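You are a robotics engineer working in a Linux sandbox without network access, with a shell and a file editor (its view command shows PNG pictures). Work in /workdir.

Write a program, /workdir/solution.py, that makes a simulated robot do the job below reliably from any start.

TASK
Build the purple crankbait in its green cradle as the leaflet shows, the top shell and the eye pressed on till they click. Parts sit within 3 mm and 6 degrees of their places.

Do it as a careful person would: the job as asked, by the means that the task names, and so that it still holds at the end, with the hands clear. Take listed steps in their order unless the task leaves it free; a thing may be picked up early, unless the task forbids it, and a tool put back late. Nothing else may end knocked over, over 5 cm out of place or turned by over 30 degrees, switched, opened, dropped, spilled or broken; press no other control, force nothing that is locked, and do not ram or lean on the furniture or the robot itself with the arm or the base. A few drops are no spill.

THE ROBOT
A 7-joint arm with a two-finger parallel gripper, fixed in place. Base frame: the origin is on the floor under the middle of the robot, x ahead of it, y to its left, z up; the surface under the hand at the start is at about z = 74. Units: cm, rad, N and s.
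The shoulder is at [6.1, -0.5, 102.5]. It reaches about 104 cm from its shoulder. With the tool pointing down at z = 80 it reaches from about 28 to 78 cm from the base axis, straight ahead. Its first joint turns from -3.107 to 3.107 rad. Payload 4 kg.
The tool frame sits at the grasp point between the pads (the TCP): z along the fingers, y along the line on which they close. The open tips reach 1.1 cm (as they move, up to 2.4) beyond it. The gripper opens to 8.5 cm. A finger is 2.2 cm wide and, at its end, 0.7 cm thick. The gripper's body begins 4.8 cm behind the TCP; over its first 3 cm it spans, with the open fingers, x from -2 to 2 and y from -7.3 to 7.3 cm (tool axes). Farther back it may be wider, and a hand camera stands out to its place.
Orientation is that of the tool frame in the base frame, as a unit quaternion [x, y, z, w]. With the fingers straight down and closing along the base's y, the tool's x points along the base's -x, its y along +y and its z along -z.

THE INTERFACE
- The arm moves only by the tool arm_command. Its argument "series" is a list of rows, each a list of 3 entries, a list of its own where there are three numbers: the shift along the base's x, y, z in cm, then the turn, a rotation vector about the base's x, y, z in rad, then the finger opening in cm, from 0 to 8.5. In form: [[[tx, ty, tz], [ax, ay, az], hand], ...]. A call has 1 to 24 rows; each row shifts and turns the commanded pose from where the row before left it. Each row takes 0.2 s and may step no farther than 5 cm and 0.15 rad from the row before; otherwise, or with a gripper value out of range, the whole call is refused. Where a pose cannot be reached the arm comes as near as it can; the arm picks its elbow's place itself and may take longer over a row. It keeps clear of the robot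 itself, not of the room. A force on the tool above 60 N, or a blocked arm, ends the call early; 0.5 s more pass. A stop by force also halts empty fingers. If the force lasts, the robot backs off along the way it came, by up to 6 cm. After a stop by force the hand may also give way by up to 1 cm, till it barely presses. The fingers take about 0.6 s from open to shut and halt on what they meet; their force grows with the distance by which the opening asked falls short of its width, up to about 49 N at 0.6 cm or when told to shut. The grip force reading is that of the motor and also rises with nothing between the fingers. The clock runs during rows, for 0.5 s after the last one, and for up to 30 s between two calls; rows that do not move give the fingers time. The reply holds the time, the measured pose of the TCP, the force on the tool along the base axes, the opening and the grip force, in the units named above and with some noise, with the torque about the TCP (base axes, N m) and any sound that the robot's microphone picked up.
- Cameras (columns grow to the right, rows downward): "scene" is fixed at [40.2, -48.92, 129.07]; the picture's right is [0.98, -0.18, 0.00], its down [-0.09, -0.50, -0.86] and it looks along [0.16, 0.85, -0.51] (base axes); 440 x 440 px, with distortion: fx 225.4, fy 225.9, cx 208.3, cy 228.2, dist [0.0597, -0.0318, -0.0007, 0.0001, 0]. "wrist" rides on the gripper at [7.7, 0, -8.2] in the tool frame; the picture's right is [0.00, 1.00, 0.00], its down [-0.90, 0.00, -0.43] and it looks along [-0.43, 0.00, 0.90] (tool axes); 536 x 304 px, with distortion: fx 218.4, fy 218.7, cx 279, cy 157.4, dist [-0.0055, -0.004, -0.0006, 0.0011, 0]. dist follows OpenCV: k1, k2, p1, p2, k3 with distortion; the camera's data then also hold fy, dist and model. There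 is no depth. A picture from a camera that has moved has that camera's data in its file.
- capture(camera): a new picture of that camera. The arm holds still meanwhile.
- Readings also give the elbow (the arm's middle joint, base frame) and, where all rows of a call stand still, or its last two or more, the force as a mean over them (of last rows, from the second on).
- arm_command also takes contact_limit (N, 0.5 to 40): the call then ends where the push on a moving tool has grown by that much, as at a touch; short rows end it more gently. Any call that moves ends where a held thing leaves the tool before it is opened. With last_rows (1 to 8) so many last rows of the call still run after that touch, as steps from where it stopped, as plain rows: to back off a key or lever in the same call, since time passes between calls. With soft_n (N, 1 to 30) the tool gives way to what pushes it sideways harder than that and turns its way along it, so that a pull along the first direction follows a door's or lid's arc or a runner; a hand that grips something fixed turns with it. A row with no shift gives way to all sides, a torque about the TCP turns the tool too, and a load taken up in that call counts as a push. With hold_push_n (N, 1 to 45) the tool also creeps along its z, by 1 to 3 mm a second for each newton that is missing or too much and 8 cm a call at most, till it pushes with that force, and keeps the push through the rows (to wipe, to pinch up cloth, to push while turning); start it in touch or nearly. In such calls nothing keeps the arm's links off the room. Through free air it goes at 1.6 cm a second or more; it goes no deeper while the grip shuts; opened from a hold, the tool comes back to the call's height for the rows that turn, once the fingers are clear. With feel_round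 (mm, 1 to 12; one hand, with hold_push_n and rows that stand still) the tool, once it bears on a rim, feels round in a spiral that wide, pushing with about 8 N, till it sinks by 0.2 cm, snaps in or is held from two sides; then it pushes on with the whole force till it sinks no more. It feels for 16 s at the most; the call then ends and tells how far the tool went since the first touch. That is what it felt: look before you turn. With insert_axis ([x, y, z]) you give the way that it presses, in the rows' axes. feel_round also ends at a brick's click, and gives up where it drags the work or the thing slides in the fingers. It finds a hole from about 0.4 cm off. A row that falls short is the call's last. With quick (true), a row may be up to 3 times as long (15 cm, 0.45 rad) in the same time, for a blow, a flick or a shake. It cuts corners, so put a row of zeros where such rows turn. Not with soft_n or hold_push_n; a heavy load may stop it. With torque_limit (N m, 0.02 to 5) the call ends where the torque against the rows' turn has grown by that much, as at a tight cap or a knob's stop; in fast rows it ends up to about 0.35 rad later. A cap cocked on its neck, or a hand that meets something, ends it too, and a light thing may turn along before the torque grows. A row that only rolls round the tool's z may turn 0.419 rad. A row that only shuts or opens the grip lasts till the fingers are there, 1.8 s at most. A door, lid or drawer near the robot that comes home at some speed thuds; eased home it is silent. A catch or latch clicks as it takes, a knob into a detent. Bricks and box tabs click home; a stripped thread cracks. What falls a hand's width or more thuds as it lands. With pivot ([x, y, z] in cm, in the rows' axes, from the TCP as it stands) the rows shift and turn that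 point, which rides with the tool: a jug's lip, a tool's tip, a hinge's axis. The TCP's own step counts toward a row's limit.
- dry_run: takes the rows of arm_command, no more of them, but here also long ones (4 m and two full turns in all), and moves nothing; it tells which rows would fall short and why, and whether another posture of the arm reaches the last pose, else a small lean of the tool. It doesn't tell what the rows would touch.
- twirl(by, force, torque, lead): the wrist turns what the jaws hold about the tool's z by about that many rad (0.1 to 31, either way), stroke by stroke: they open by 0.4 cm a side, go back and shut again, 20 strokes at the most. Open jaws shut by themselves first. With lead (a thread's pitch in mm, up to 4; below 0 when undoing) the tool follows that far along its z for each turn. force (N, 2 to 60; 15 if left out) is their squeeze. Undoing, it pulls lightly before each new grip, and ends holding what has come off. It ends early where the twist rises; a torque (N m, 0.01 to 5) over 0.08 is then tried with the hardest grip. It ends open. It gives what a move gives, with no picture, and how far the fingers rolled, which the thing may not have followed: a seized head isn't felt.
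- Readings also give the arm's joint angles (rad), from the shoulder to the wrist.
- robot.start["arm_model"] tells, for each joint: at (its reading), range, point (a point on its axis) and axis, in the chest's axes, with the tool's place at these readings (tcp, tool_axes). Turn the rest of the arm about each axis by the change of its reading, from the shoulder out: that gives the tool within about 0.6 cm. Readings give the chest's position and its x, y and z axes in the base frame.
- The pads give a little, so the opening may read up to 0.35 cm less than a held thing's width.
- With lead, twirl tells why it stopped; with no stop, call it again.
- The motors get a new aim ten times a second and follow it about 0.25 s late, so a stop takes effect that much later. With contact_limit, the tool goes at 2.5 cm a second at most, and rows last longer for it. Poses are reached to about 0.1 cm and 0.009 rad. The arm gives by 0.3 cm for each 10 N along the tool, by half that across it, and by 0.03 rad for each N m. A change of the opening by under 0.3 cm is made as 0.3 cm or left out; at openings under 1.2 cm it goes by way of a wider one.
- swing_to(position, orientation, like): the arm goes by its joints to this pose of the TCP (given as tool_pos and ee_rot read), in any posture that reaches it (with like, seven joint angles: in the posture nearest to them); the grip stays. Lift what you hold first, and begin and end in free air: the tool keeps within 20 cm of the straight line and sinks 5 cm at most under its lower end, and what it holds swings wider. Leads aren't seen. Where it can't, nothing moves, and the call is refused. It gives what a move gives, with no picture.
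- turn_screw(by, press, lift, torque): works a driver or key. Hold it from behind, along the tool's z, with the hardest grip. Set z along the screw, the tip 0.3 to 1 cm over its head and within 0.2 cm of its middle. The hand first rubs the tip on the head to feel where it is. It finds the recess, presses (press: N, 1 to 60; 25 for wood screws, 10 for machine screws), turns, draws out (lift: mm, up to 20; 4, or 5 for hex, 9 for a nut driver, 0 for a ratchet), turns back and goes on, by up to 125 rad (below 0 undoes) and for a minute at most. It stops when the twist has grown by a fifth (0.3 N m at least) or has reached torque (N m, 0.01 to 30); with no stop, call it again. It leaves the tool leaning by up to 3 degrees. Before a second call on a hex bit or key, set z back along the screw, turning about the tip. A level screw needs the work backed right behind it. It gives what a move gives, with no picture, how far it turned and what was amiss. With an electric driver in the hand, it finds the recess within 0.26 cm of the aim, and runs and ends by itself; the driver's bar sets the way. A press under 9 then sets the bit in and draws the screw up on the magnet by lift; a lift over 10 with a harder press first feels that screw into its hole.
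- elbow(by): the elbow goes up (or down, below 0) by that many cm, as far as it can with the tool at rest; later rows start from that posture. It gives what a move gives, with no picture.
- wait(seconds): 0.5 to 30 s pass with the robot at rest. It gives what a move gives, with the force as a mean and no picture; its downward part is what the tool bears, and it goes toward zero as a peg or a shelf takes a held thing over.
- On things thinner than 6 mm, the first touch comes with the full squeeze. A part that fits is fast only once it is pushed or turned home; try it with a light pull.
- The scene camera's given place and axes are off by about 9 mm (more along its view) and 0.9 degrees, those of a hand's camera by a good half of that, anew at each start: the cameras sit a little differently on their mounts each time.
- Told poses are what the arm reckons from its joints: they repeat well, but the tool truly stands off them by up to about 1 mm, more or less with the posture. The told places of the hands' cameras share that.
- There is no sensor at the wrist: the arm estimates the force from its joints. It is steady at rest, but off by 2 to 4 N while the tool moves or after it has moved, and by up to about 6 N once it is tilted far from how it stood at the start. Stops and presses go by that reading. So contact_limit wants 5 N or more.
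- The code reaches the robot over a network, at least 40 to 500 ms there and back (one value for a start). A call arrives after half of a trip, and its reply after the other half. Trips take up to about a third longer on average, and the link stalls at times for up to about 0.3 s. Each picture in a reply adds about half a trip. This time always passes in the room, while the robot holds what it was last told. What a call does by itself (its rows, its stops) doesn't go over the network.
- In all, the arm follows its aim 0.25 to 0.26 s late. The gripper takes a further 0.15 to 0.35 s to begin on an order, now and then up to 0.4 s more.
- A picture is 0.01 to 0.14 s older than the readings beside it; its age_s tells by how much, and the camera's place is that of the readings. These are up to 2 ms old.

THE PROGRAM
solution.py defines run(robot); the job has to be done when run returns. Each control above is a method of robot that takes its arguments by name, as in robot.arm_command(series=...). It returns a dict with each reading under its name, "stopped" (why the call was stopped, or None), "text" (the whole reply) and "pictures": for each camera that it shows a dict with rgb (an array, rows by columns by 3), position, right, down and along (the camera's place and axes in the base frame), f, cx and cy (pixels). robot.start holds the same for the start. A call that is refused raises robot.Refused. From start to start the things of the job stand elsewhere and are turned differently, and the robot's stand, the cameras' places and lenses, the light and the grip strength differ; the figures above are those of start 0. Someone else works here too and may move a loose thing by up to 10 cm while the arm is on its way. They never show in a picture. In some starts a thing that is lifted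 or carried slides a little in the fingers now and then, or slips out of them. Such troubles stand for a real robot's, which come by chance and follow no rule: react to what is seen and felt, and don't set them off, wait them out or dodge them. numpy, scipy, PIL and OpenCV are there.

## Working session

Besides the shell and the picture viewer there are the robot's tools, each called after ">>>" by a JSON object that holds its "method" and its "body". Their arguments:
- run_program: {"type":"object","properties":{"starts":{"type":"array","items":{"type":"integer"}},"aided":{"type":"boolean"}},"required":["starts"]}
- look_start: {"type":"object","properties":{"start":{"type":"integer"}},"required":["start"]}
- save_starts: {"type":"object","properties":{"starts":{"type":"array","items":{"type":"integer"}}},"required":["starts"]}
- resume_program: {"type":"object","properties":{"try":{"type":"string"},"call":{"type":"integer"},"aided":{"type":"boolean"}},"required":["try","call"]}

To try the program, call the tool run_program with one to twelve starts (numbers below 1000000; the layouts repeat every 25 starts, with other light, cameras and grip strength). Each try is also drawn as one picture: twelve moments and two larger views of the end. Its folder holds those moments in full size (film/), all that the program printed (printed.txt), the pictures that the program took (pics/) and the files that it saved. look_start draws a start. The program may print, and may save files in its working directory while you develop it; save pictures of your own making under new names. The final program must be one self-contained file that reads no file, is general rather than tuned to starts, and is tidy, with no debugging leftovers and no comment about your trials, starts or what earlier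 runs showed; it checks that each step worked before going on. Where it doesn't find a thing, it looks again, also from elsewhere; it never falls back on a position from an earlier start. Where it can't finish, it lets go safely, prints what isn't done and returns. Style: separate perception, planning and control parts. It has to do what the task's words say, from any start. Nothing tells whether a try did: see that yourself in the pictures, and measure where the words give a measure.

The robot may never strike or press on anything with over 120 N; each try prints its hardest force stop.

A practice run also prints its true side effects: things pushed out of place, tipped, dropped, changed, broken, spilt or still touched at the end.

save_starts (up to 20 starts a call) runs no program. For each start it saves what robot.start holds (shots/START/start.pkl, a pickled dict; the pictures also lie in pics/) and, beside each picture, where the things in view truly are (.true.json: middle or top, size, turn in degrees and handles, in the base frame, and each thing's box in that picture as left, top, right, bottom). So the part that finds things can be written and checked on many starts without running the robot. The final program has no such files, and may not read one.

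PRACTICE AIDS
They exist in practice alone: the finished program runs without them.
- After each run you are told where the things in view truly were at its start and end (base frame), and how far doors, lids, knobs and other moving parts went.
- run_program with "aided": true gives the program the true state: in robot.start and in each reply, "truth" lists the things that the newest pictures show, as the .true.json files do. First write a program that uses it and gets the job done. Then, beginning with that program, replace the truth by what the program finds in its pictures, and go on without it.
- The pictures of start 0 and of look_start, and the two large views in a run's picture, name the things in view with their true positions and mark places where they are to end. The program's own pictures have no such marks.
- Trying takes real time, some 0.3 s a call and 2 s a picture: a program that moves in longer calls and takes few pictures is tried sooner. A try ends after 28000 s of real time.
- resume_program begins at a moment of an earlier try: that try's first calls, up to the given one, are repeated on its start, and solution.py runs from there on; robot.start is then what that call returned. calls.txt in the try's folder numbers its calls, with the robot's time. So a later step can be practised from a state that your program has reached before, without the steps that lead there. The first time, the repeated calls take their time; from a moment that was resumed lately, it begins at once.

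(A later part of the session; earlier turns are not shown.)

>>> {"method": "run_program", "body": {"starts": [21], "aided": true}}

```text
start 21: the program ran to its end; ended at 436 s after 279 calls; force stops 0; side effects: none; picture: runs/008_start21/film.png
truly, at the start (base frame, cm): lure cradle middle [55.7, -4.8, 75.2], turned -116.0 degrees; open lure shell middle [58.2, 24.1, 76.7], turned -93.0 degrees; rattle ball middle [47.7, -28.6, 76.5], turned 8.0 degrees; rattle ball middle [48.4, -33.5, 76.5], turned 8.0 degrees; rattle ball middle [49.2, -38.5, 76.5], turned 8.0 degrees; lead ballast middle [59.8, -26.8, 76.7], turned 8.0 degrees; lead ballast middle [60.5, -31.7, 76.7], turned 8.0 degrees; brass swivel middle [53.2, -27.8, 76.5], turned 8.0 degrees; brass swivel middle [53.9, -32.7, 76.5], turned 8.0 degrees; brass swivel middle [54.6, -37.7, 76.5], turned 8.0 degrees; diving lip middle [62.6, -38.0, 77.2], turned 8.0 degrees; top lure shell middle [67.7, 23.6, 76.5], turned -93.0 degrees; crankbait eye middle [51.9, -42.1, 76.3], turned -82.0 degrees; shell board middle [62.7, 23.9, 75.3], turned -93.0 degrees
truly, at the end (base frame, cm): lure cradle middle [55.7, -4.8, 75.2], turned -116.0 degrees; brass swivel middle [59.6, 2.4, 77.2], turned 64.0 degrees; brass swivel middle [54.3, -2.9, 77.2], turned 152.0 degrees; diving lip middle [56.5, 3.8, 77.2], turned 108.0 degrees; top lure shell middle [55.7, -4.9, 78.0], turned -116.0 degrees; crankbait eye middle [58.6, 0.6, 78.8], turned 119.0 degrees; shell board middle [62.7, 23.9, 75.3], turned -93.0 degrees; crankbait leaflet middle [85.3, -13.0, 87.3], turned -94.0 degrees; fittings board middle [55.7, -33.4, 75.2], turned -82.0 degrees
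```

```bash
cd /workdir; D=$(ls -d runs/*|tail -1); grep '^>>' $D/log.txt | cut -c4-150; grep -i -E "sound|click" $D/log.txt | head -5
```

```text
CAL [-0.3504, -0.2455, -0.2217, -0.0027, 0.0018, 0.0007] [55.594 -4.783 74.023] y-116.30 p0.08 r-0.09
   mount [0.027 0.06  0.032]
pick [58.085 24.039 77.122] y-92.87 p0.13 r-0.24 0.99
   gap 5.19 31.6 [-0.3  1.5 -0.4]
inhand [ 0.058 -0.027  0.026  0.005 -0.002  0.001] 0.9919678714859438
cradle [ 0.017  0.015 -0.007 -0.001 -0.001  0.   ] 0.8918918918918919 111
touch True [ 0.048 -0.014 -0.071]
seated [-0.05   0.096 -0.065  0.002 -0.002  0.002]
   T lure cradle [55.7, -4.8, 75.2] -116.0 0 [74.0, 76.4]
   T open lure shell [55.8, -4.8, 76.8] -116.0 0 [75.8, 77.7]
   mount [0.039 0.035 0.076]
pick [ 55.607 -33.422  73.938] y-81.58 p0.02 r-0.22 0.98
   gap 1.08 20.5 [-0.2 -0.1  0.1]
ballast shell [-0.085  0.048 -0.035 -0.001  0.001 -0.001] 0.95 222
   touch True [ 0.001 -0.005  0.255]
   want [56.154 -1.028 77.112]
   mount [0.043 0.029 0.03 ]
pick [ 55.613 -33.441  73.928] y-81.59 p0.00 r-0.28 0.99
   gap 1.08 20.2 [ 0.1 -1.9 -0.8]
ballast shell [-0.017  0.002  0.019 -0.001  0.002 -0.   ] 0.95 195
   touch True [0.019 0.036 0.248]
   want [54.176 -5.396 77.135]
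   mount [0.075 0.061 0.001]
pick [ 55.591 -33.433  73.944] y-81.54 p-0.02 r-0.18 0.96
   gap 1.21 19.2 [ 0.3 -1.2 -1.6]
rattle shell [ 0.048  0.019 -0.022  0.     0.001  0.004] 0.95 226
   touch True [ 0.035 -0.011  0.182]
   want [58.267 -2.21  77.116]
   mount [0.04  0.021 0.043]
pick [ 55.588 -33.41   73.886] y-81.58 p0.00 r-0.12 0.99
   gap 1.21 19.9 [0.  1.  0.1]
rattle shell [-0.026  0.002  0.026  0.     0.001 -0.   ] 0.98 209
   touch True [-0.007 -0.045  0.21 ]
   want [57.493 -4.03  77.141]
   mount [0.068 0.028 0.052]
pick [ 55.589 -33.423  73.879] y-81.59 p0.07 r-0.10 0.99
   gap 1.21 17.7 [-1.   1.7 -1.2]
rattle shell [-0.01   0.007  0.027  0.     0.     0.   ] 0.95 194
   touch True [ 0.006 -0.014  0.255]
   want [56.536 -5.777 77.162]
   mount [0.087 0.032 0.039]
pick [ 55.621 -33.433  73.935] y-81.56 p-0.01 r-0.11 0.92
   gap 0.88 28.9 [ 0.6  0.8 -1.8]
swivel shell [ 0.089 -0.032  0.     0.    -0.004  0.   ] 0.97 126
   touch True [0.004 0.019 0.237]
   want [59.129  1.66  77.164]
   mount [-0.035 -0.068 -0.013]
pick [ 55.626 -33.427  73.917] y-81.59 p-0.10 r0.03 1.0
   gap 0.88 28.3 [-2.4  1.7 -0.4]
swivel shell [-0.072  0.006  0.015  0.002 -0.001  0.002] 0.98 289
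   touch True [ 0.038 -0.026  0.269]
   want [55.033 -3.185 77.178]
   mount [0.031 0.033 0.052]
pick [ 55.593 -33.423  73.898] y-81.62 p0.04 r-0.01 0.88
   gap 0.88 28.7 [-0.1  0.4  0.3]
swivel shell [ 0.04   0.038  0.008 -0.     0.002 -0.005] 0.97 100
   touch True [ 0.042 -0.004  0.155]
   want [ 52.608 -11.289  77.176]
   mount [ 0.063  0.059 -0.039]
pick [ 55.589 -33.431  73.917] y-81.58 p0.05 r-0.09 1.0
   gap 0.29 34.6 [1.9 0.1 1.6]
lip shell [ 0.101  0.023  0.004 -0.     0.     0.003] 0.89 91
   touch True [ 0.042 -0.012  0.688]
   want [57.675  0.429 77.2  ]
   T rattle ball [58.4, -2.4, 77.2] -116.0 5 [76.5, 77.9]
   T lead ballast [54.3, -5.6, 77.2] -116.0 15 [76.5, 77.9]
   T brass swivel [59.6, 2.5, 77.2] 64.0 15 [76.6, 77.7]
   T brass swivel [54.2, -2.9, 77.2] 153.0 15 [76.6, 77.7]
   T diving lip [56.8, 3.4, 77.2] 109.0 0 [75.2, 79.2]
   mount [-0.047  0.034  0.082]
pick [67.574 23.538 75.687] y-93.01 p0.69 r0.19 0.96
   gap 5.13 27.0 [0.2 1.9 2.3]
inhand [ 0.041 -0.038  0.068  0.116 -0.     0.008] 0.6593886462882096
shell [-0.012 -0.055 -0.097  0.    -0.    -0.003] 0.8070175438596491 57
touch True [ 0.056 -0.016  0.555] 0
    [0.036 0.034 0.325] [-2.1 -0.5 -1.7] 0
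    [0.056 0.024 0.275] [-3.3 -0.5  2.7] 0
    [ 0.106 -0.006  0.245] [-4.8  0.   9.9] 0
    [ 0.096 -0.006  0.225] [-4.5  0.2 13.2] 0
    [ 0.096 -0.006  0.205] [-6.2  0.2 18.1] 0
    [ 0.036  0.084 -0.215] [-4.7  3.  17.5] 0
top [-0.082 -0.1    0.05   0.088 -0.016 -0.   ] 0.7078651685393258
   T open lure shell [55.9, -4.7, 76.7] -116.0 0 [75.8, 77.7]
   T top lure shell [55.9, -4.7, 78.0] -116.0 0 [77.3, 78.7]
   T shell board [62.7, 23.9, 75.3] -93.0 0 [74.0, 76.6]
   mount [0.024 0.04  0.059]
pick [ 55.616 -33.406  73.909] y-81.69 p0.08 r-0.06 0.79
   gap 1.28 23.3 [-0.7  1.9 -1.3]
   T crankbait eye [59.6, 2.3, 82.0] 154.0 0 [81.4, 82.5]
[59.562  2.422 81.836]
touch True [0.063 0.034 0.574] 0
    [0.093 0.044 0.564] [-0.7  0.   5. ] 0
    [0.093 0.044 0.534] [-1.1  0.6  9.4] 0
    [0.083 0.054 0.474] [-3.7  0.3 13.2] 0
    [0.153 0.104 0.424] [-4.4  1.  17.7] 0
    [ 0.213  0.194 -0.126] [-2.1  2.5 14.3] 0
   T crankbait eye [58.6, 0.6, 78.8] 119.0 0 [78.3, 79.3]
```

```bash
cd /workdir && ls -la . src dev runs && wc -l src/*.py && cat src/10_geometry.py src/20_shapes.py
```

```text
.:
total 84
drwxr-xr-x  8 agent agent  4096 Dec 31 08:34 .
drwxr-xr-x 22 root  root   4096 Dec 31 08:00 ..
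drwxr-xr-x  2 agent agent  4096 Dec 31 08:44 dev
-rw-r--r--  1 agent agent   748 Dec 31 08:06 dump.py
drwxr-xr-x  2 agent agent  4096 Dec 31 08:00 pics
drwxr-xr-x 13 agent agent  4096 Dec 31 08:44 runs
drwxr-xr-x 30 agent agent  4096 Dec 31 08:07 shots
-rw-r--r--  1 agent agent 44188 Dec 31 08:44 solution.py
drwxr-xr-x  2 agent agent  4096 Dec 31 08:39 src
drwxr-xr-x  3 agent agent  4096 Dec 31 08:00 start0

dev:
total 92
drwxr-xr-x 2 agent agent 4096 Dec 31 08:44 .
drwxr-xr-x 8 agent agent 4096 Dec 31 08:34 ..
-rw-r--r-- 1 agent agent 1556 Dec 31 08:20 ba.py
-rw-r--r-- 1 agent agent 1268 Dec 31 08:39 dv.py
-rw-r--r-- 1 agent agent  657 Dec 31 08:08 mont.py
-rw-r--r-- 1 agent agent 2039 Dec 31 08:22 o1.py
-rw-r--r-- 1 agent agent 1841 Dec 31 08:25 o2.py
-rw-r--r-- 1 agent agent 2228 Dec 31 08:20 off.py
-rw-r--r-- 1 agent agent 1285 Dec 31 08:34 prof.py
-rw-r--r-- 1 agent agent 1482 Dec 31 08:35 t1.py
-rw-r--r-- 1 agent agent 3678 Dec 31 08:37 t2.py
-rw-r--r-- 1 agent agent  648 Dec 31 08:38 t3.py
-rw-r--r-- 1 agent agent 1394 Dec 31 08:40 t4.py
-rw-r--r-- 1 agent agent 1780 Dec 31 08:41 t5.py
-rw-r--r-- 1 agent agent 2343 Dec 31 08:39 wrap.py
-rw-r--r-- 1 agent agent  368 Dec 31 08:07 x1.py
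-rw-r--r-- 1 agent agent  713 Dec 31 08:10 x2.py
-rw-r--r-- 1 agent agent 1810 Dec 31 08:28 x3.py
-rw-r--r-- 1 agent agent 1101 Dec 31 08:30 x4.py
-rw-r--r-- 1 agent agent  482 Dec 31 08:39 x5.py
-rw-r--r-- 1 agent agent 4807 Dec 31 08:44 x6.py
-rw-r--r-- 1 agent agent 1608 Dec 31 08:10 xlib.py

runs:
total 52
drwxr-xr-x 13 agent agent 4096 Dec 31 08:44 .
drwxr-xr-x  8 agent agent 4096 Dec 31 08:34 ..
drwxr-xr-x  4 agent agent 4096 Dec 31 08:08 003_start14
drwxr-xr-x  4 agent agent 4096 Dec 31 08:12 004_start21
drwxr-xr-x  4 agent agent 4096 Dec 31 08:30 005_start21
drwxr-xr-x  4 agent agent 4096 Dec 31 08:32 006_start21
drwxr-xr-x  4 agent agent 4096 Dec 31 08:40 007_start0
drwxr-xr-x  4 agent agent 4096 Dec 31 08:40 007_start12
drwxr-xr-x  4 agent agent 4096 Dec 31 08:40 007_start16
drwxr-xr-x  4 agent agent 4096 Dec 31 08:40 007_start23
drwxr-xr-x  4 agent agent 4096 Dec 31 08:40 007_start4
drwxr-xr-x  4 agent agent 4096 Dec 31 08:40 007_start7
drwxr-xr-x  4 agent agent 4096 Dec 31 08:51 008_start21

src:
total 56
drwxr-xr-x 2 agent agent 4096 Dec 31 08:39 .
drwxr-xr-x 8 agent agent 4096 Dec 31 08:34 ..
-rw-r--r-- 1 agent agent 3667 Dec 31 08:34 10_geometry.py
-rw-r--r-- 1 agent agent 6890 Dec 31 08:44 20_shapes.py
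-rw-r--r-- 1 agent agent 9024 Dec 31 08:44 30_vision.py
-rw-r--r-- 1 agent agent 6902 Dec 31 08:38 35_search.py
-rw-r--r-- 1 agent agent 3454 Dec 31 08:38 40_kin.py
-rw-r--r-- 1 agent agent 5585 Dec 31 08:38 60_arm.py
-rw-r--r-- 1 agent agent 1505 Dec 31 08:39 65_eyes.py
  123 src/10_geometry.py
  150 src/20_shapes.py
  189 src/30_vision.py
  130 src/35_search.py
   75 src/40_kin.py
  128 src/60_arm.py
   35 src/65_eyes.py
  830 total
"""Builds the rattling crankbait in its cradle, in the order of the leaflet.

The parts of this file: geometry, the shapes of the things, perception, planning, control
and the job itself. Lengths are in cm, angles in rad and forces in N.
"""
import cv2
import numpy as np
from scipy.interpolate import PchipInterpolator
from scipy.spatial.transform import Rotation

# ======================================================================================
# Geometry
# ======================================================================================

X, Y, Z = np.eye(3)
DEG = np.pi / 180


def unit(v):
    return v / np.maximum(np.linalg.norm(v, axis=-1, keepdims=True), 1e-9)


def turn(vector):
    return Rotation.from_rotvec(vector).as_matrix()


def turn_vector(matrix):
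    return Rotation.from_matrix(matrix).as_rotvec()


def wrap(angle):
    return (angle + np.pi) % (2 * np.pi) - np.pi


def heading(v):
    return np.arctan2(v[1], v[0])


def direction(angle):
    return np.array([np.cos(angle), np.sin(angle), 0.0])


class Pose:
    """A rigid frame: its origin p and its axes, the columns of R."""

    def __init__(self, p=(0, 0, 0), R=np.eye(3)):
        self.p = np.array(p, float)
        self.R = np.array(R, float)

    @staticmethod
    def level(x, y, z, yaw=0.0):
        return Pose((x, y, z), turn(Z * yaw))

    def __mul__(self, other):
        return Pose(self.p + self.R @ other.p, self.R @ other.R)

    def __call__(self, points):
        return np.asarray(points, float) @ self.R.T + self.p

    def inverse(self):
        return Pose(-self.R.T @ self.p, self.R.T)

    def shifted(self, by):
        """Shifted along the outer axes."""
        return Pose(self.p + by, self.R)

    def nudged(self, step):
        """Shifted and turned along its own axes by six numbers."""
        return self * Pose(step[:3], turn(step[3:]))

    def step_to(self, other):
        """The six numbers that nudge this pose onto the other."""
        between = self.inverse() * other
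        return np.r_[between.p, turn_vector(between.R)]

    def distance(self, other):
        return np.linalg.norm(self.p - other.p)

    def angle(self, other):
        return np.linalg.norm(turn_vector(self.R.T @ other.R))

    @property
    def yaw(self):
        return heading(self.R[:, 0])

    @property
    def tilt(self):
        return np.arccos(np.clip(self.R[2, 2], -1, 1))


def hand_axes(yaw, pitch=0.0, roll=0.0):
    """Axes of a tool that points down, its camera side (x) heading along yaw.

    A positive pitch swings the fingertips toward the camera side.
    """
    return turn(Z * yaw) @ turn(X * roll) @ turn(-Y * pitch) @ np.diag([1.0, -1.0, -1.0])


def rectangle(x, y, length, width, radius=0.0):
    """Corners of a rectangle, anticlockwise, rounded if a radius is given."""
    corners = []
    for k, (sx, sy) in enumerate([(1, 1), (-1, 1), (-1, -1), (1, -1)]):
        centre = np.array([x + sx * (length / 2 - radius), y + sy * (width / 2 - radius)])
        for a in np.linspace(0, np.pi / 2, 4 if radius else 1) + k * np.pi / 2:
            corners.append(centre + radius * direction(a)[:2])
    return np.array(corners)


def at_height(outline, z):
    return np.c_[np.asarray(outline, float), np.full(len(outline), z)]


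def box(xs, ys, zs):
    return np.array([(x, y, z) for x in xs for y in ys for z in zs], float)


def revolved(profile, axis):
    """Points on a round body, from (place along the axis, radius) pairs."""
    a, b = np.roll(axis, 1), np.roll(axis, 2)
    return np.array([axis * h + r * (a * np.cos(t) + b * np.sin(t))
                     for h, r in profile for t in np.arange(24) * np.pi / 12])


# ======================================================================================
# Shapes of the things, each in its own frame
# ======================================================================================

class Outline:
    """The rim of a level face or mark; in its channel the inside is bright or dark."""

    def __init__(self, corners, z, channel, bright=True, spacing=0.25, closed=True):
        self.channel = channel
        corners = at_height(corners, z)
        self.points, self.tangents = along_edges(corners, spacing, closed)
        self.to_dark = np.cross(self.tangents, Z) * (1 if bright else -1)

    def seen_from(self, eye):
        return self.points, self.tangents, self.to_dark


class Silhouette:
    """The contour of a convex body, which depends on where it is seen from."""

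    def __init__(self, cloud, channel, bright=True, spacing=0.25):
        self.cloud, self.channel, self.spacing = cloud, channel, spacing
        self.sign = 1 if bright else -1

    def seen_from(self, eye):
        middle = self.cloud.mean(0)
        rays = unit(self.cloud - eye)
        ahead = unit(rays.mean(0))
        side = unit(np.cross(ahead, np.eye(3)[np.argmin(abs(ahead))]))
        flat = np.c_[rays @ side, rays @ np.cross(ahead, side)] / (rays @ ahead)[:, None]
        hull = cv2.convexHull(flat.astype(np.float32), returnPoints=False).ravel()
        points, tangents = along_edges(self.cloud[hull], self.spacing)
        outward = unit(np.cross(tangents, points - eye))
        outward *= np.sign(np.sum(outward * (points - middle), axis=1))[:, None]
        return points, tangents, outward * self.sign


class Crease:
    """A straight edge with a dark side."""

    def __init__(self, start, end, to_dark, channel, spacing=0.12):
        self.channel = channel
        self.points, self.tangents = along_edges(np.array([start, end], float), spacing, False)
        self.to_dark = np.tile(to_dark, (len(self.points), 1))

    def seen_from(self, eye):
        return self.points, self.tangents, self.to_dark


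def along_edges(corners, spacing, closed=True):
    """Evenly spaced points on a chain of corners, with the chain's direction there."""
    chain = np.vstack([corners, corners[:1]]) if closed else corners
    sides = np.diff(chain, axis=0)
    ends = np.r_[0, np.cumsum(np.linalg.norm(sides, axis=1))]
    count = max(2, int(round(ends[-1] / spacing)))
    places = (np.arange(count) + 0.5) * ends[-1] / count
    side = np.searchsorted(ends, places) - 1
    tangents = unit(sides[side])
    return chain[side] + tangents * (places - ends[side])[:, None], tangents


TABLE = 74.0
BOARD_TOP = 1.2

# The shells: x runs from nose to tail, the belly is at -y, z = 0 is the parting face.
SHELL_DEPTH = 1.4
half_width = PchipInterpolator(
    [-8.5, -8.45, -8.3, -8, -7.5, -7, -6, -5, -4, -3, -2, -1, 0, 1, 2, 3, 4, 5, 6, 7, 7.5, 8, 8.3, 8.45, 8.5],
    [0.3, 0.55, 0.84, 1.17, 1.52, 1.76, 2.11, 2.32, 2.45, 2.54, 2.57, 2.53, 2.47, 2.38, 2.25, 2.07, 1.87,
     1.66, 1.43, 1.19, 1.07, 0.89, 0.68, 0.48, 0.3])


def shell_outline(length=1.0, width=1.0):
    xs = 8.5 * np.sin(np.linspace(-np.pi / 2, np.pi / 2, 41))
    ys = half_width(xs)
    return np.r_[np.c_[xs, -ys], np.c_[xs, ys][::-1]] * [length, width]


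SHELL_DOME = np.vstack([at_height(shell_outline(length, width), z) for z, length, width in
                        [(0, 1, 1), (0.5, 0.994, 0.955), (0.9, 0.981, 0.9), (1.2, 0.95, 0.8), (1.4, 0.91, 0.58)]])
BALLAST_POCKETS = [(-3.5, -1.31), (1.31, -1.155)]
BALL_POCKETS = [(-3.4, 1.1), (-1.4, 1.2), (0.6, 1.1)]
SWIVEL_POCKETS = [(-7.31, 0.2, np.pi), (-1.09, -1.36, -np.pi / 2), (7.22, 0.0, 0.0)]
LIP_SLOT = Pose.level(-5.55, -0.55, 0, -135 * DEG)
EYE_HOLE = (-6.21, 0.21)

OPEN_SHELL_EDGES = (
    [Outline(shell_outline(), 0, "pale", spacing=0.35)]
    + [Outline(rectangle(x, y, 2.2, 1.29, 0.12), 0, "pale", False) for x, y in BALLAST_POCKETS]
    + [Outline(rectangle(x, y, 1.4, 1.4, 0.52), 0, "pale", False) for x, y in BALL_POCKETS]
    + [Outline(Pose.level(x, y, 0, a)(at_height(rectangle(0, 0, 1.37, 1.07, 0.12), 0))[:, :2],
               0, "pale", False, closed=False) for x, y, a in SWIVEL_POCKETS]
    + [Outline(LIP_SLOT(at_height(rectangle(0.85, 0, 1.7, 0.4), 0))[:, :2], 0, "pale", False, 0.15, False)])

STRIPES = [[(-2.96 + 1.765 * k, 1.05 - 0.11 * k), (-2.76 + 1.765 * k, -0.955 + 0.115 * k),
            (-2.10 + 1.765 * k, 1.02 - 0.11 * k)] for k in range(5)]
TOP_SHELL_EDGES = ([Silhouette(SHELL_DOME, "purple", spacing=0.3)]
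                   + [Outline(stripe, SHELL_DEPTH, "light", False, 0.15) for stripe in STRIPES])

# The cradle and the fittings board: z = 0 is the table.
CRADLE_PLATE = rectangle(0, 0, 25, 13)
CRADLE_LABEL = rectangle(2.0, -5.2, 10.0, 1.3)
CRADLE_BLOCK = [(9.5, 3.4), (-9.5, 3.4), (-9.5, -0.15), (-4.0, -3.4), (9.5, -3.4)]
CRADLE_HOLLOW = [(-5.8, -2.28), (-2.5, -2.68), (1.6, -2.43), (5.5, -1.62), (8.58, -0.85), (8.58, 0.85),
                 (5.5, 1.62), (1.6, 2.43), (-2.5, 2.68), (-5.8, 2.28), (-7.6, 1.6), (-8.55, 0.78), (-8.55, -0.6)]
CRADLE_TOP = 2.4
SHELL_IN_CRADLE = Pose((0, 0, 3.2))
CRADLE_EDGES = [
    Outline([(-5.8, -2.33)] + CRADLE_BLOCK[3:] + CRADLE_BLOCK[:3], CRADLE_TOP, "light", True, 0.35, False),
    Outline(CRADLE_LABEL, BOARD_TOP, "light", spacing=0.3)]
HOLLOW_EDGES = [Outline(CRADLE_HOLLOW, CRADLE_TOP, "light", False, 0.3, False)]

BOARD_PLATE = rectangle(0, 0, 20, 22)
BOARD_LABEL = rectangle(0, -10.18, 9.0, 1.4)
BOARD_EDGES = [Silhouette(box((-10, 10), (-11, 11), (0, BOARD_TOP)), "yellow", spacing=0.6),
               Outline(BOARD_LABEL, BOARD_TOP, "pale", spacing=0.3)]

# The fingers, in the tool frame.
FINGER_HALF_WIDTH = 1.1
FINGER_THICKNESS = 0.7
WIDE_OPEN = 8.5


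def tip_reach(gap):
    """How far the fingertips stand out beyond the tool's origin at an opening."""
    return np.interp(gap, [1.2, 2, 3, 4, 5, 6, 7, 8.5], [2.4, 2.38, 2.32, 2.22, 2.07, 1.87, 1.61, 1.06])


def finger_edges(gap):
    """The edges of the two pads that the hand camera sees against the table."""
    tip, edges = tip_reach(gap), []
    for side in (-1, 1):
        y = side * gap / 2
        edges += [Crease((-0.8, y, tip), (0.8, y, tip), -Z, "light"),
                  Crease((-FINGER_HALF_WIDTH, y, tip - 0.3), (-FINGER_HALF_WIDTH, y, tip - 3.2), X, "light")]
    return edges


def finger_bodies(gap):
    """Boxes that hold the pads and their links."""
    tip, bodies = tip_reach(gap), []
    for side in (-1, 1):
        inner = side * gap / 2
        bodies += [np.vstack([box((-1.1, 1.1), (inner, inner + side * 0.75), (tip, tip - 3.8)),
                              box((-0.8, 0.8), (inner + side * 1.5,), (tip - 2.0, tip - 3.8))]),
                   box((-1.5, 1.5), (inner + side * 0.3, inner + side * 3.6), (tip - 3.9, tip - 5.5)),
                   box((-2.0, 2.0), (side * 2.0, side * 7.3), (tip - 5.6, tip - 7.0))]
    return bodies
```

```bash
cd /workdir && cat src/30_vision.py src/35_search.py
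```

```text
# ======================================================================================
# Perception
# ======================================================================================

CHANNELS = {"light": (0.3, 0.55, 0.15), "pale": (0.1, 0.4, 0.5), "purple": (0, -1, 1),
            "yellow": (0.5, 0.5, -1), "red": (1, -1, 0), "lime": (-0.5, 1.5, -1)}


class View:
    """A picture with its camera; a wrist picture also knows the tool's pose and opening."""

    def __init__(self, picture, mount_error=np.zeros(6), white=np.ones(3), tool=None, gap=WIDE_OPEN):
        self.rgb = np.asarray(picture["rgb"], np.float32)[..., :3] / np.float32(white)
        u, _, vt = np.linalg.svd(np.array([picture[k] for k in ("right", "down", "along")], float).T)
        self.told = Pose(picture["position"], u @ vt)
        self.camera = self.told.nudged(mount_error)
        self.focal = np.array([picture["f"], picture.get("fy", picture["f"])], float)
        self.centre = np.array([picture["cx"], picture["cy"]], float)
        self.distortion = np.array(picture.get("dist", np.zeros(5)), float)
        self.tool, self.gap = tool, gap
        self._channels = {}
        self.clear = np.ones(self.rgb.shape[:2], np.uint8)
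        if tool is not None:
            for body in finger_bodies(gap):
                self.hide(tool(body))

    def hide(self, cloud, margin=2):
        """Leaves the picture of a convex body out of all later measurements."""
        hull = cv2.convexHull(np.round(self.project(cloud)).clip(-5000, 5000).astype(np.int32))
        cv2.fillConvexPoly(self.clear, hull, 0)
        cv2.polylines(self.clear, [hull], True, 0, 2 * margin - 1)

    def project(self, points, camera=None):
        camera = camera or self.camera
        local = (np.asarray(points, float) - camera.p) @ camera.R
        depth = np.maximum(local[..., 2], 0.05)
        x, y = local[..., 0] / depth, local[..., 1] / depth
        k1, k2, p1, p2 = self.distortion[:4]
        r = np.minimum(x * x + y * y, 2.5)
        near_x, near_y = np.clip(x, -2, 2), np.clip(y, -2, 2)
        radial = 1 + k1 * r + k2 * r * r
        bent = np.stack([x * radial + 2 * p1 * near_x * near_y + p2 * (r + 2 * near_x ** 2),
                         y * radial + 2 * p2 * near_x * near_y + p1 * (r + 2 * near_y ** 2)], -1)
        return bent * self.focal + self.centre

    def channel(self, name):
        if name not in self._channels:
            self._channels[name] = self.rgb @ np.float32(CHANNELS[name])
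        return self._channels[name]

    def shows(self, pixels):
        """Which pixels lie in the picture and are not hidden."""
        height, width = self.clear.shape
        u, v = np.moveaxis(np.round(np.clip(pixels, -9, 9999)).astype(int), -1, 0)
        inside = (u > 0) & (u < width - 1) & (v > 0) & (v < height - 1)
        return inside & (self.clear[v.clip(0, height - 1), u.clip(0, width - 1)] > 0)


def sample(image, pixels):
    pixels = np.clip(pixels, -99, 9999).astype(np.float32)
    return cv2.remap(image, pixels[..., 0], pixels[..., 1], cv2.INTER_LINEAR, borderMode=cv2.BORDER_REPLICATE)


class EdgeMatches:
    """Where a view shows the edges of a shape, searched across each edge within a reach in pixels."""

    STEP = 0.5
    LEAST_CONTRAST = 5.0

    def __init__(self, view, edges, pose, reach, masked=True):
        eye = pose.inverse()(view.camera.p)
        found = [self._search(view, edge, pose, eye, reach, masked) for edge in edges]
        self.points, self.normals, self.pixels, self.weights = (np.concatenate(part) for part in zip(*found))
        self.view = view

    def _search(self, view, edge, pose, eye, reach, masked):
        points, tangents, to_dark = edge.seen_from(eye)
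        pixels = view.project(pose(points))
        along = unit(view.project(pose(points + 0.02 * tangents)) - pixels)
        normals = np.c_[-along[:, 1], along[:, 0]]
        normals *= np.sign(np.sum(normals * (view.project(pose(points + 0.02 * to_dark)) - pixels), 1))[:, None]
        if masked:
            shown = view.shows(pixels + 1.5 * normals) & view.shows(pixels - 1.5 * normals)
            points, pixels, along, normals = points[shown], pixels[shown], along[shown], normals[shown]
        if not len(points):
            return points, normals, pixels, np.zeros(0)
        offsets = np.arange(-reach - 2, reach + 2.01, self.STEP)
        line = pixels[:, None] + offsets[None, :, None] * normals[:, None]
        image = view.channel(edge.channel)
        profile = sum(sample(image, line + k * along[:, None]) for k in (-1, 0, 1)) / 3
        contrast = self._drop(profile)[:, 1:-1]
        # A lens blurs light, not picture values: brightness edges are located with the gamma undone.
        drop = self._drop(profile ** 2.2 if edge.channel in ("light", "pale") else profile)
        before, here, after, offsets = drop[:, :-2], drop[:, 1:-1], drop[:, 2:], offsets[3:-3]
        peaks = (here >= before) & (here > after) & (contrast > self.LEAST_CONTRAST)
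        if masked:
            peaks &= view.shows(line)[:, 3:-3]
        merit = peaks * np.sqrt(np.maximum(contrast, 0)) * np.exp(-0.5 * (offsets / reach) ** 2)
        pick = np.arange(len(points)), merit.argmax(1)
        a, b, c = before[pick], here[pick], after[pick]
        shift = offsets[pick[1]] + self.STEP * np.clip(0.5 * (a - c) / np.minimum(a - 2 * b + c, -1e-3), -1, 1)
        weights = peaks[pick] * np.clip(contrast[pick] / 20, 0, 1)
        return points, normals, pixels + shift[:, None] * normals, weights

    @staticmethod
    def _drop(profile):
        return (profile[:, :-4] + profile[:, 1:-3] - profile[:, 3:-1] - profile[:, 4:]) / 1.5

    def misses(self, pose, camera=None):
        """How far, in pixels, each edge point of the shape at a pose is from its match."""
        return np.sum((self.view.project(pose(self.points), camera) - self.pixels) * self.normals, axis=1)


EDGE_NOISE = 0.6


def robust_solve(misses, weights, start, spread, tolerance):
    """The numbers, expected within a spread round zero, that best remove the misses."""
    x, spread = np.array(start, float), np.array(spread, float)
    free = np.flatnonzero(spread > 0)
    base = misses(x)
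    slopes = np.array([(misses(x + 1e-4 * np.eye(len(x))[k]) - base) / 1e-4 for k in free]).T
    step = np.zeros(len(free))
    for _ in range(5):
        trust = weights / (1 + ((base + slopes @ step) / tolerance) ** 2) ** 2 / EDGE_NOISE ** 2
        normal = slopes.T @ (slopes * trust[:, None]) + np.diag(spread[free] ** -2.0)
        step = -np.linalg.solve(normal, slopes.T @ (trust * base) + x[free] / spread[free] ** 2)
    x[free] += step
    return x


class Fit:
    """A measured pose, the number of edge points in view and the share of them that agree."""

    def __init__(self, pose, matches):
        self.pose = pose
        agree = np.concatenate([(abs(m.misses(pose)) < 1.0) & (m.weights > 0) for m in matches])
        self.count = len(agree)
        self.share = float(agree.mean()) if len(agree) else 0.0

    def good(self, share=0.6, count=40):
        return self.share >= share and self.count >= count


def narrowing(reach):
    reaches = [reach]
    while reaches[-1] > 2:
        reaches.append(max(2, round(reaches[-1] * 0.65)))
    return reaches + [2]


def fit_pose(views, edges, guess, spread, reach=6):
    """Moves a shape from a guess, within a spread for each of its six freedoms, onto its edges."""
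    x = np.zeros(6)
    for r in narrowing(reach):
        matches = [EdgeMatches(view, edges, guess.nudged(x), r) for view in views]
        weights = np.concatenate([m.weights for m in matches])
        if np.count_nonzero(weights) < 4:
            break

        def misses(step):
            pose = guess.nudged(step)
            return np.concatenate([m.misses(pose) for m in matches])

        x = robust_solve(misses, weights, x, spread, 0.6 * r)
    return Fit(guess.nudged(x), matches)


def calibrate_mount(views, cradle, with_fingers=True):
    """How the hand camera truly sits, from views of the cradle and of the fingers in them."""
    edges = CRADLE_EDGES + HOLLOW_EDGES
    x = np.zeros(12)
    spread = [0.6] * 3 + [0.015] * 3 + [2, 2, 0.3, 0.004, 0.004, 0.1]
    for reach in (14, 10, 7, 5, 3, 2, 2):
        matches = [EdgeMatches(view, edges, cradle.nudged(x[6:]), reach) for view in views]
        fingers = [EdgeMatches(view, finger_edges(view.gap), view.tool, reach, masked=False)
                   for view in views if with_fingers]

        def misses(values):
            pose = cradle.nudged(values[6:])
            return np.concatenate([m.misses(pose, m.view.told.nudged(values[:6])) for m in matches]
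                                  + [m.misses(m.view.tool, m.view.told.nudged(values[:6])) for m in fingers])

        x = robust_solve(misses, np.concatenate([m.weights for m in matches + fingers]), x, spread, 0.6 * reach)
        for view in views:
            view.camera = view.told.nudged(x[:6])
    return x[:6], Fit(cradle.nudged(x[6:]), matches)


def white_point(picture):
    """The colour cast of a picture, taken from its grey table and scaled to a standard brightness."""
    rgb = cv2.blur(np.asarray(picture["rgb"], np.float32)[..., :3], (5, 5))[::3, ::3].reshape(-1, 3)
    logs = np.log(rgb[(rgb.min(1) > 40) & (rgb.max(1) < 250)])
    if len(logs) < 100:
        return np.ones(3)
    tints, cast = logs - logs.mean(1, keepdims=True), np.zeros(3)
    for radius in (0.2, 0.12, 0.08, 0.06):
        weights = np.exp(-np.sum((tints - cast) ** 2, axis=1) / radius ** 2) + 1e-12
        cast = weights @ tints / weights.sum()
    return np.exp(cast + weights @ logs.mean(1) / weights.sum()) / 110


def ramp(value, low, high):
    return np.clip((value - low) / (high - low), 0, 1)


def likeness(rgb, colour):
    """From 0 to 1, how much pixels look like a colour."""
    r, g, b = np.moveaxis(np.log(rgb + 8), -1, 0)
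    if colour == "green":
        return ramp(g - r, 0.07, 0.17) * ramp(g - b, 0.02, 0.1)
    if colour == "wood":
        return ramp(r - b, 0.18, 0.35) * ramp(r - g, 0.04, 0.1) * ramp(r - g, 0.6, 0.45)
    if colour == "purple":
        return ramp(b - g, 0.2, 0.4) * ramp(r - g, 0.0, 0.1)
    if colour == "lime":
        return ramp(g - b, 0.35, 0.55) * ramp(r - g, 0.1, 0.04) * ramp(r - g, -0.25, -0.15)
    if colour == "red":
        return ramp(r - g, 0.5, 0.8) * ramp(r - b, 0.4, 0.7)
    if colour == "brass":
        return ramp(r - b, 0.85, 1.1) * ramp(r - g, 0.12, 0.2) * ramp(r - g, 0.65, 0.5)
    grey = ramp(abs(r - b - 0.05), 0.32, 0.2) * ramp(abs(g - r), 0.16, 0.08)
    if colour == "dark":
        return ramp(g, np.log(100), np.log(75)) * grey
    return ramp(g, np.log(85), np.log(175)) * grey


class PlanView:
    """A view redrawn as seen from straight above, true at one height."""

    def __init__(self, view, centre, radius, z, cell):
        self.origin, self.z, self.cell = np.asarray(centre)[:2] - radius, z, cell
        steps = np.arange(0, 2 * radius, cell)
        xs, ys = np.meshgrid(self.origin[0] + steps, self.origin[1] + steps)
        pixels = view.project(np.dstack([xs, ys, np.full(xs.shape, z)]))
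        self.rgb, self.shown = sample(view.rgb, pixels), view.shows(pixels)

    def matches(self, pattern, count=3, turns=60):
        """The best separate (score, level pose) pairs for a pattern.

        A pattern is a list of (colour, outline, cut-out or None, weight): the score is the
        weighted sum of the colour's mean likeness in these areas.
        """
        radius = max(np.linalg.norm(outline, axis=1).max() for _, outline, _, _ in pattern)
        half = int(radius / self.cell) + 2
        maps = {colour: ((likeness(self.rgb, colour) - 0.4) * self.shown).astype(np.float32)
                for colour, *_ in pattern}
        best, best_yaw = np.full(self.shown.shape, -9.0), np.zeros(self.shown.shape)
        for yaw in np.arange(turns) * 2 * np.pi / turns:
            score = sum(cv2.filter2D(image, -1, self._kernel(pattern, colour, yaw, half),
                                     borderType=cv2.BORDER_CONSTANT) for colour, image in maps.items())
            best_yaw[score > best] = yaw
            best = np.maximum(best, score)
        found = []
        for _ in range(count):
            row, column = np.unravel_index(best.argmax(), best.shape)
            x, y = self.origin + self.cell * np.array([column, row])
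            found.append((best[row, column], Pose.level(x, y, self.z, best_yaw[row, column])))
            cv2.circle(best, (int(column), int(row)), int(0.6 * half), -9.0, -1)
        return found

    def _kernel(self, pattern, wanted, yaw, half):
        kernel = np.zeros((2 * half + 1, 2 * half + 1), np.float32)
        for colour, outline, cut_out, weight in pattern:
            if colour != wanted:
                continue
            area = np.zeros_like(kernel)
            for corners, value in ((outline, 1.0), (cut_out, 0.0)):
                if corners is not None:
                    cells = np.asarray(corners) @ turn(Z * yaw)[:2, :2].T / self.cell + half
                    cv2.fillPoly(area, [np.round(cells * 16).astype(np.int32)], value, cv2.LINE_8, 4)
            kernel += weight * area / max(area.sum(), 1)
        return kernel


class Thing:
    """What it takes to find one kind of thing: a plan pattern at a height, and edges to fit."""

    def __init__(self, name, pattern, pattern_z, frame_z, edges, spread, turns=(0, np.pi), cell=0.3):
        self.name, self.pattern, self.edges, self.spread = name, pattern, edges, spread
        self.pattern_z, self.frame_z, self.turns, self.cell = pattern_z, frame_z, turns, cell

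    def guesses(self, view, centre, radius, count=3):
        plan = PlanView(view, centre, radius, TABLE + self.pattern_z, self.cell)
        return [(score, pose.shifted(Z * (self.frame_z - self.pattern_z)))
                for score, pose in plan.matches(self.pattern, count) if score > 0.25]

    def candidates(self, view, centre, radius):
        """Fits near the likely places within a radius of a centre, the best first."""
        fits = [max((self.fit([view], pose * Pose.level(0, 0, 0, extra), 1.0) for extra in self.turns),
                    key=lambda fit: fit.share) for _, pose in self.guesses(view, centre, radius)]
        return sorted(fits, key=lambda fit: -fit.share * min(fit.count, 120))

    def fit(self, views, guess, reach=0.5, spread=None):
        """Fits the edges, which may lie up to a reach in cm off the guess."""
        pixels = reach * views[-1].focal[0] / views[-1].camera.distance(guess)
        return fit_pose(views, self.edges, guess, spread or self.spread, int(np.clip(pixels, 3, 14)))


STANDING = [2, 2, 0.15, 0.003, 0.003, 0.15]
LYING = [2, 2, 1.0, 0.15, 0.15, 0.15]
CRADLE = Thing("cradle",
               [("green", CRADLE_PLATE, CRADLE_LABEL, 1.0), ("green", CRADLE_LABEL, None, -0.2),
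                ("green", rectangle(0, 0, 30, 18), CRADLE_PLATE, -0.8)],
               BOARD_TOP, 0, CRADLE_EDGES + HOLLOW_EDGES, STANDING, cell=0.5)
BOARD = Thing("fittings board",
              [("wood", BOARD_PLATE, BOARD_LABEL, 1.0), ("wood", BOARD_LABEL, None, -0.2),
               ("wood", rectangle(0, 0, 25, 27), BOARD_PLATE, -0.8)],
              BOARD_TOP, 0, BOARD_EDGES, STANDING, np.arange(4) * np.pi / 2, cell=0.5)
OPEN_SHELL = Thing("open shell",
                   [("white", shell_outline(), None, 2.0), ("white", shell_outline(1.12, 1.4), shell_outline(), -1.2)]
                   + [("white", rectangle(x, y, 1.8, 0.9), None, -0.22) for x, y in BALLAST_POCKETS]
                   + [("white", rectangle(x, y, 0.9, 0.9), None, -0.12) for x, y in BALL_POCKETS],
                   3.0, 3.0, OPEN_SHELL_EDGES, LYING)
TOP_SHELL = Thing("top shell",
                  [("purple", shell_outline(), None, 1.0), ("purple", shell_outline(1.2, 1.6), shell_outline(), -1.0)],
                  2.4, 1.6, TOP_SHELL_EDGES, LYING)
```

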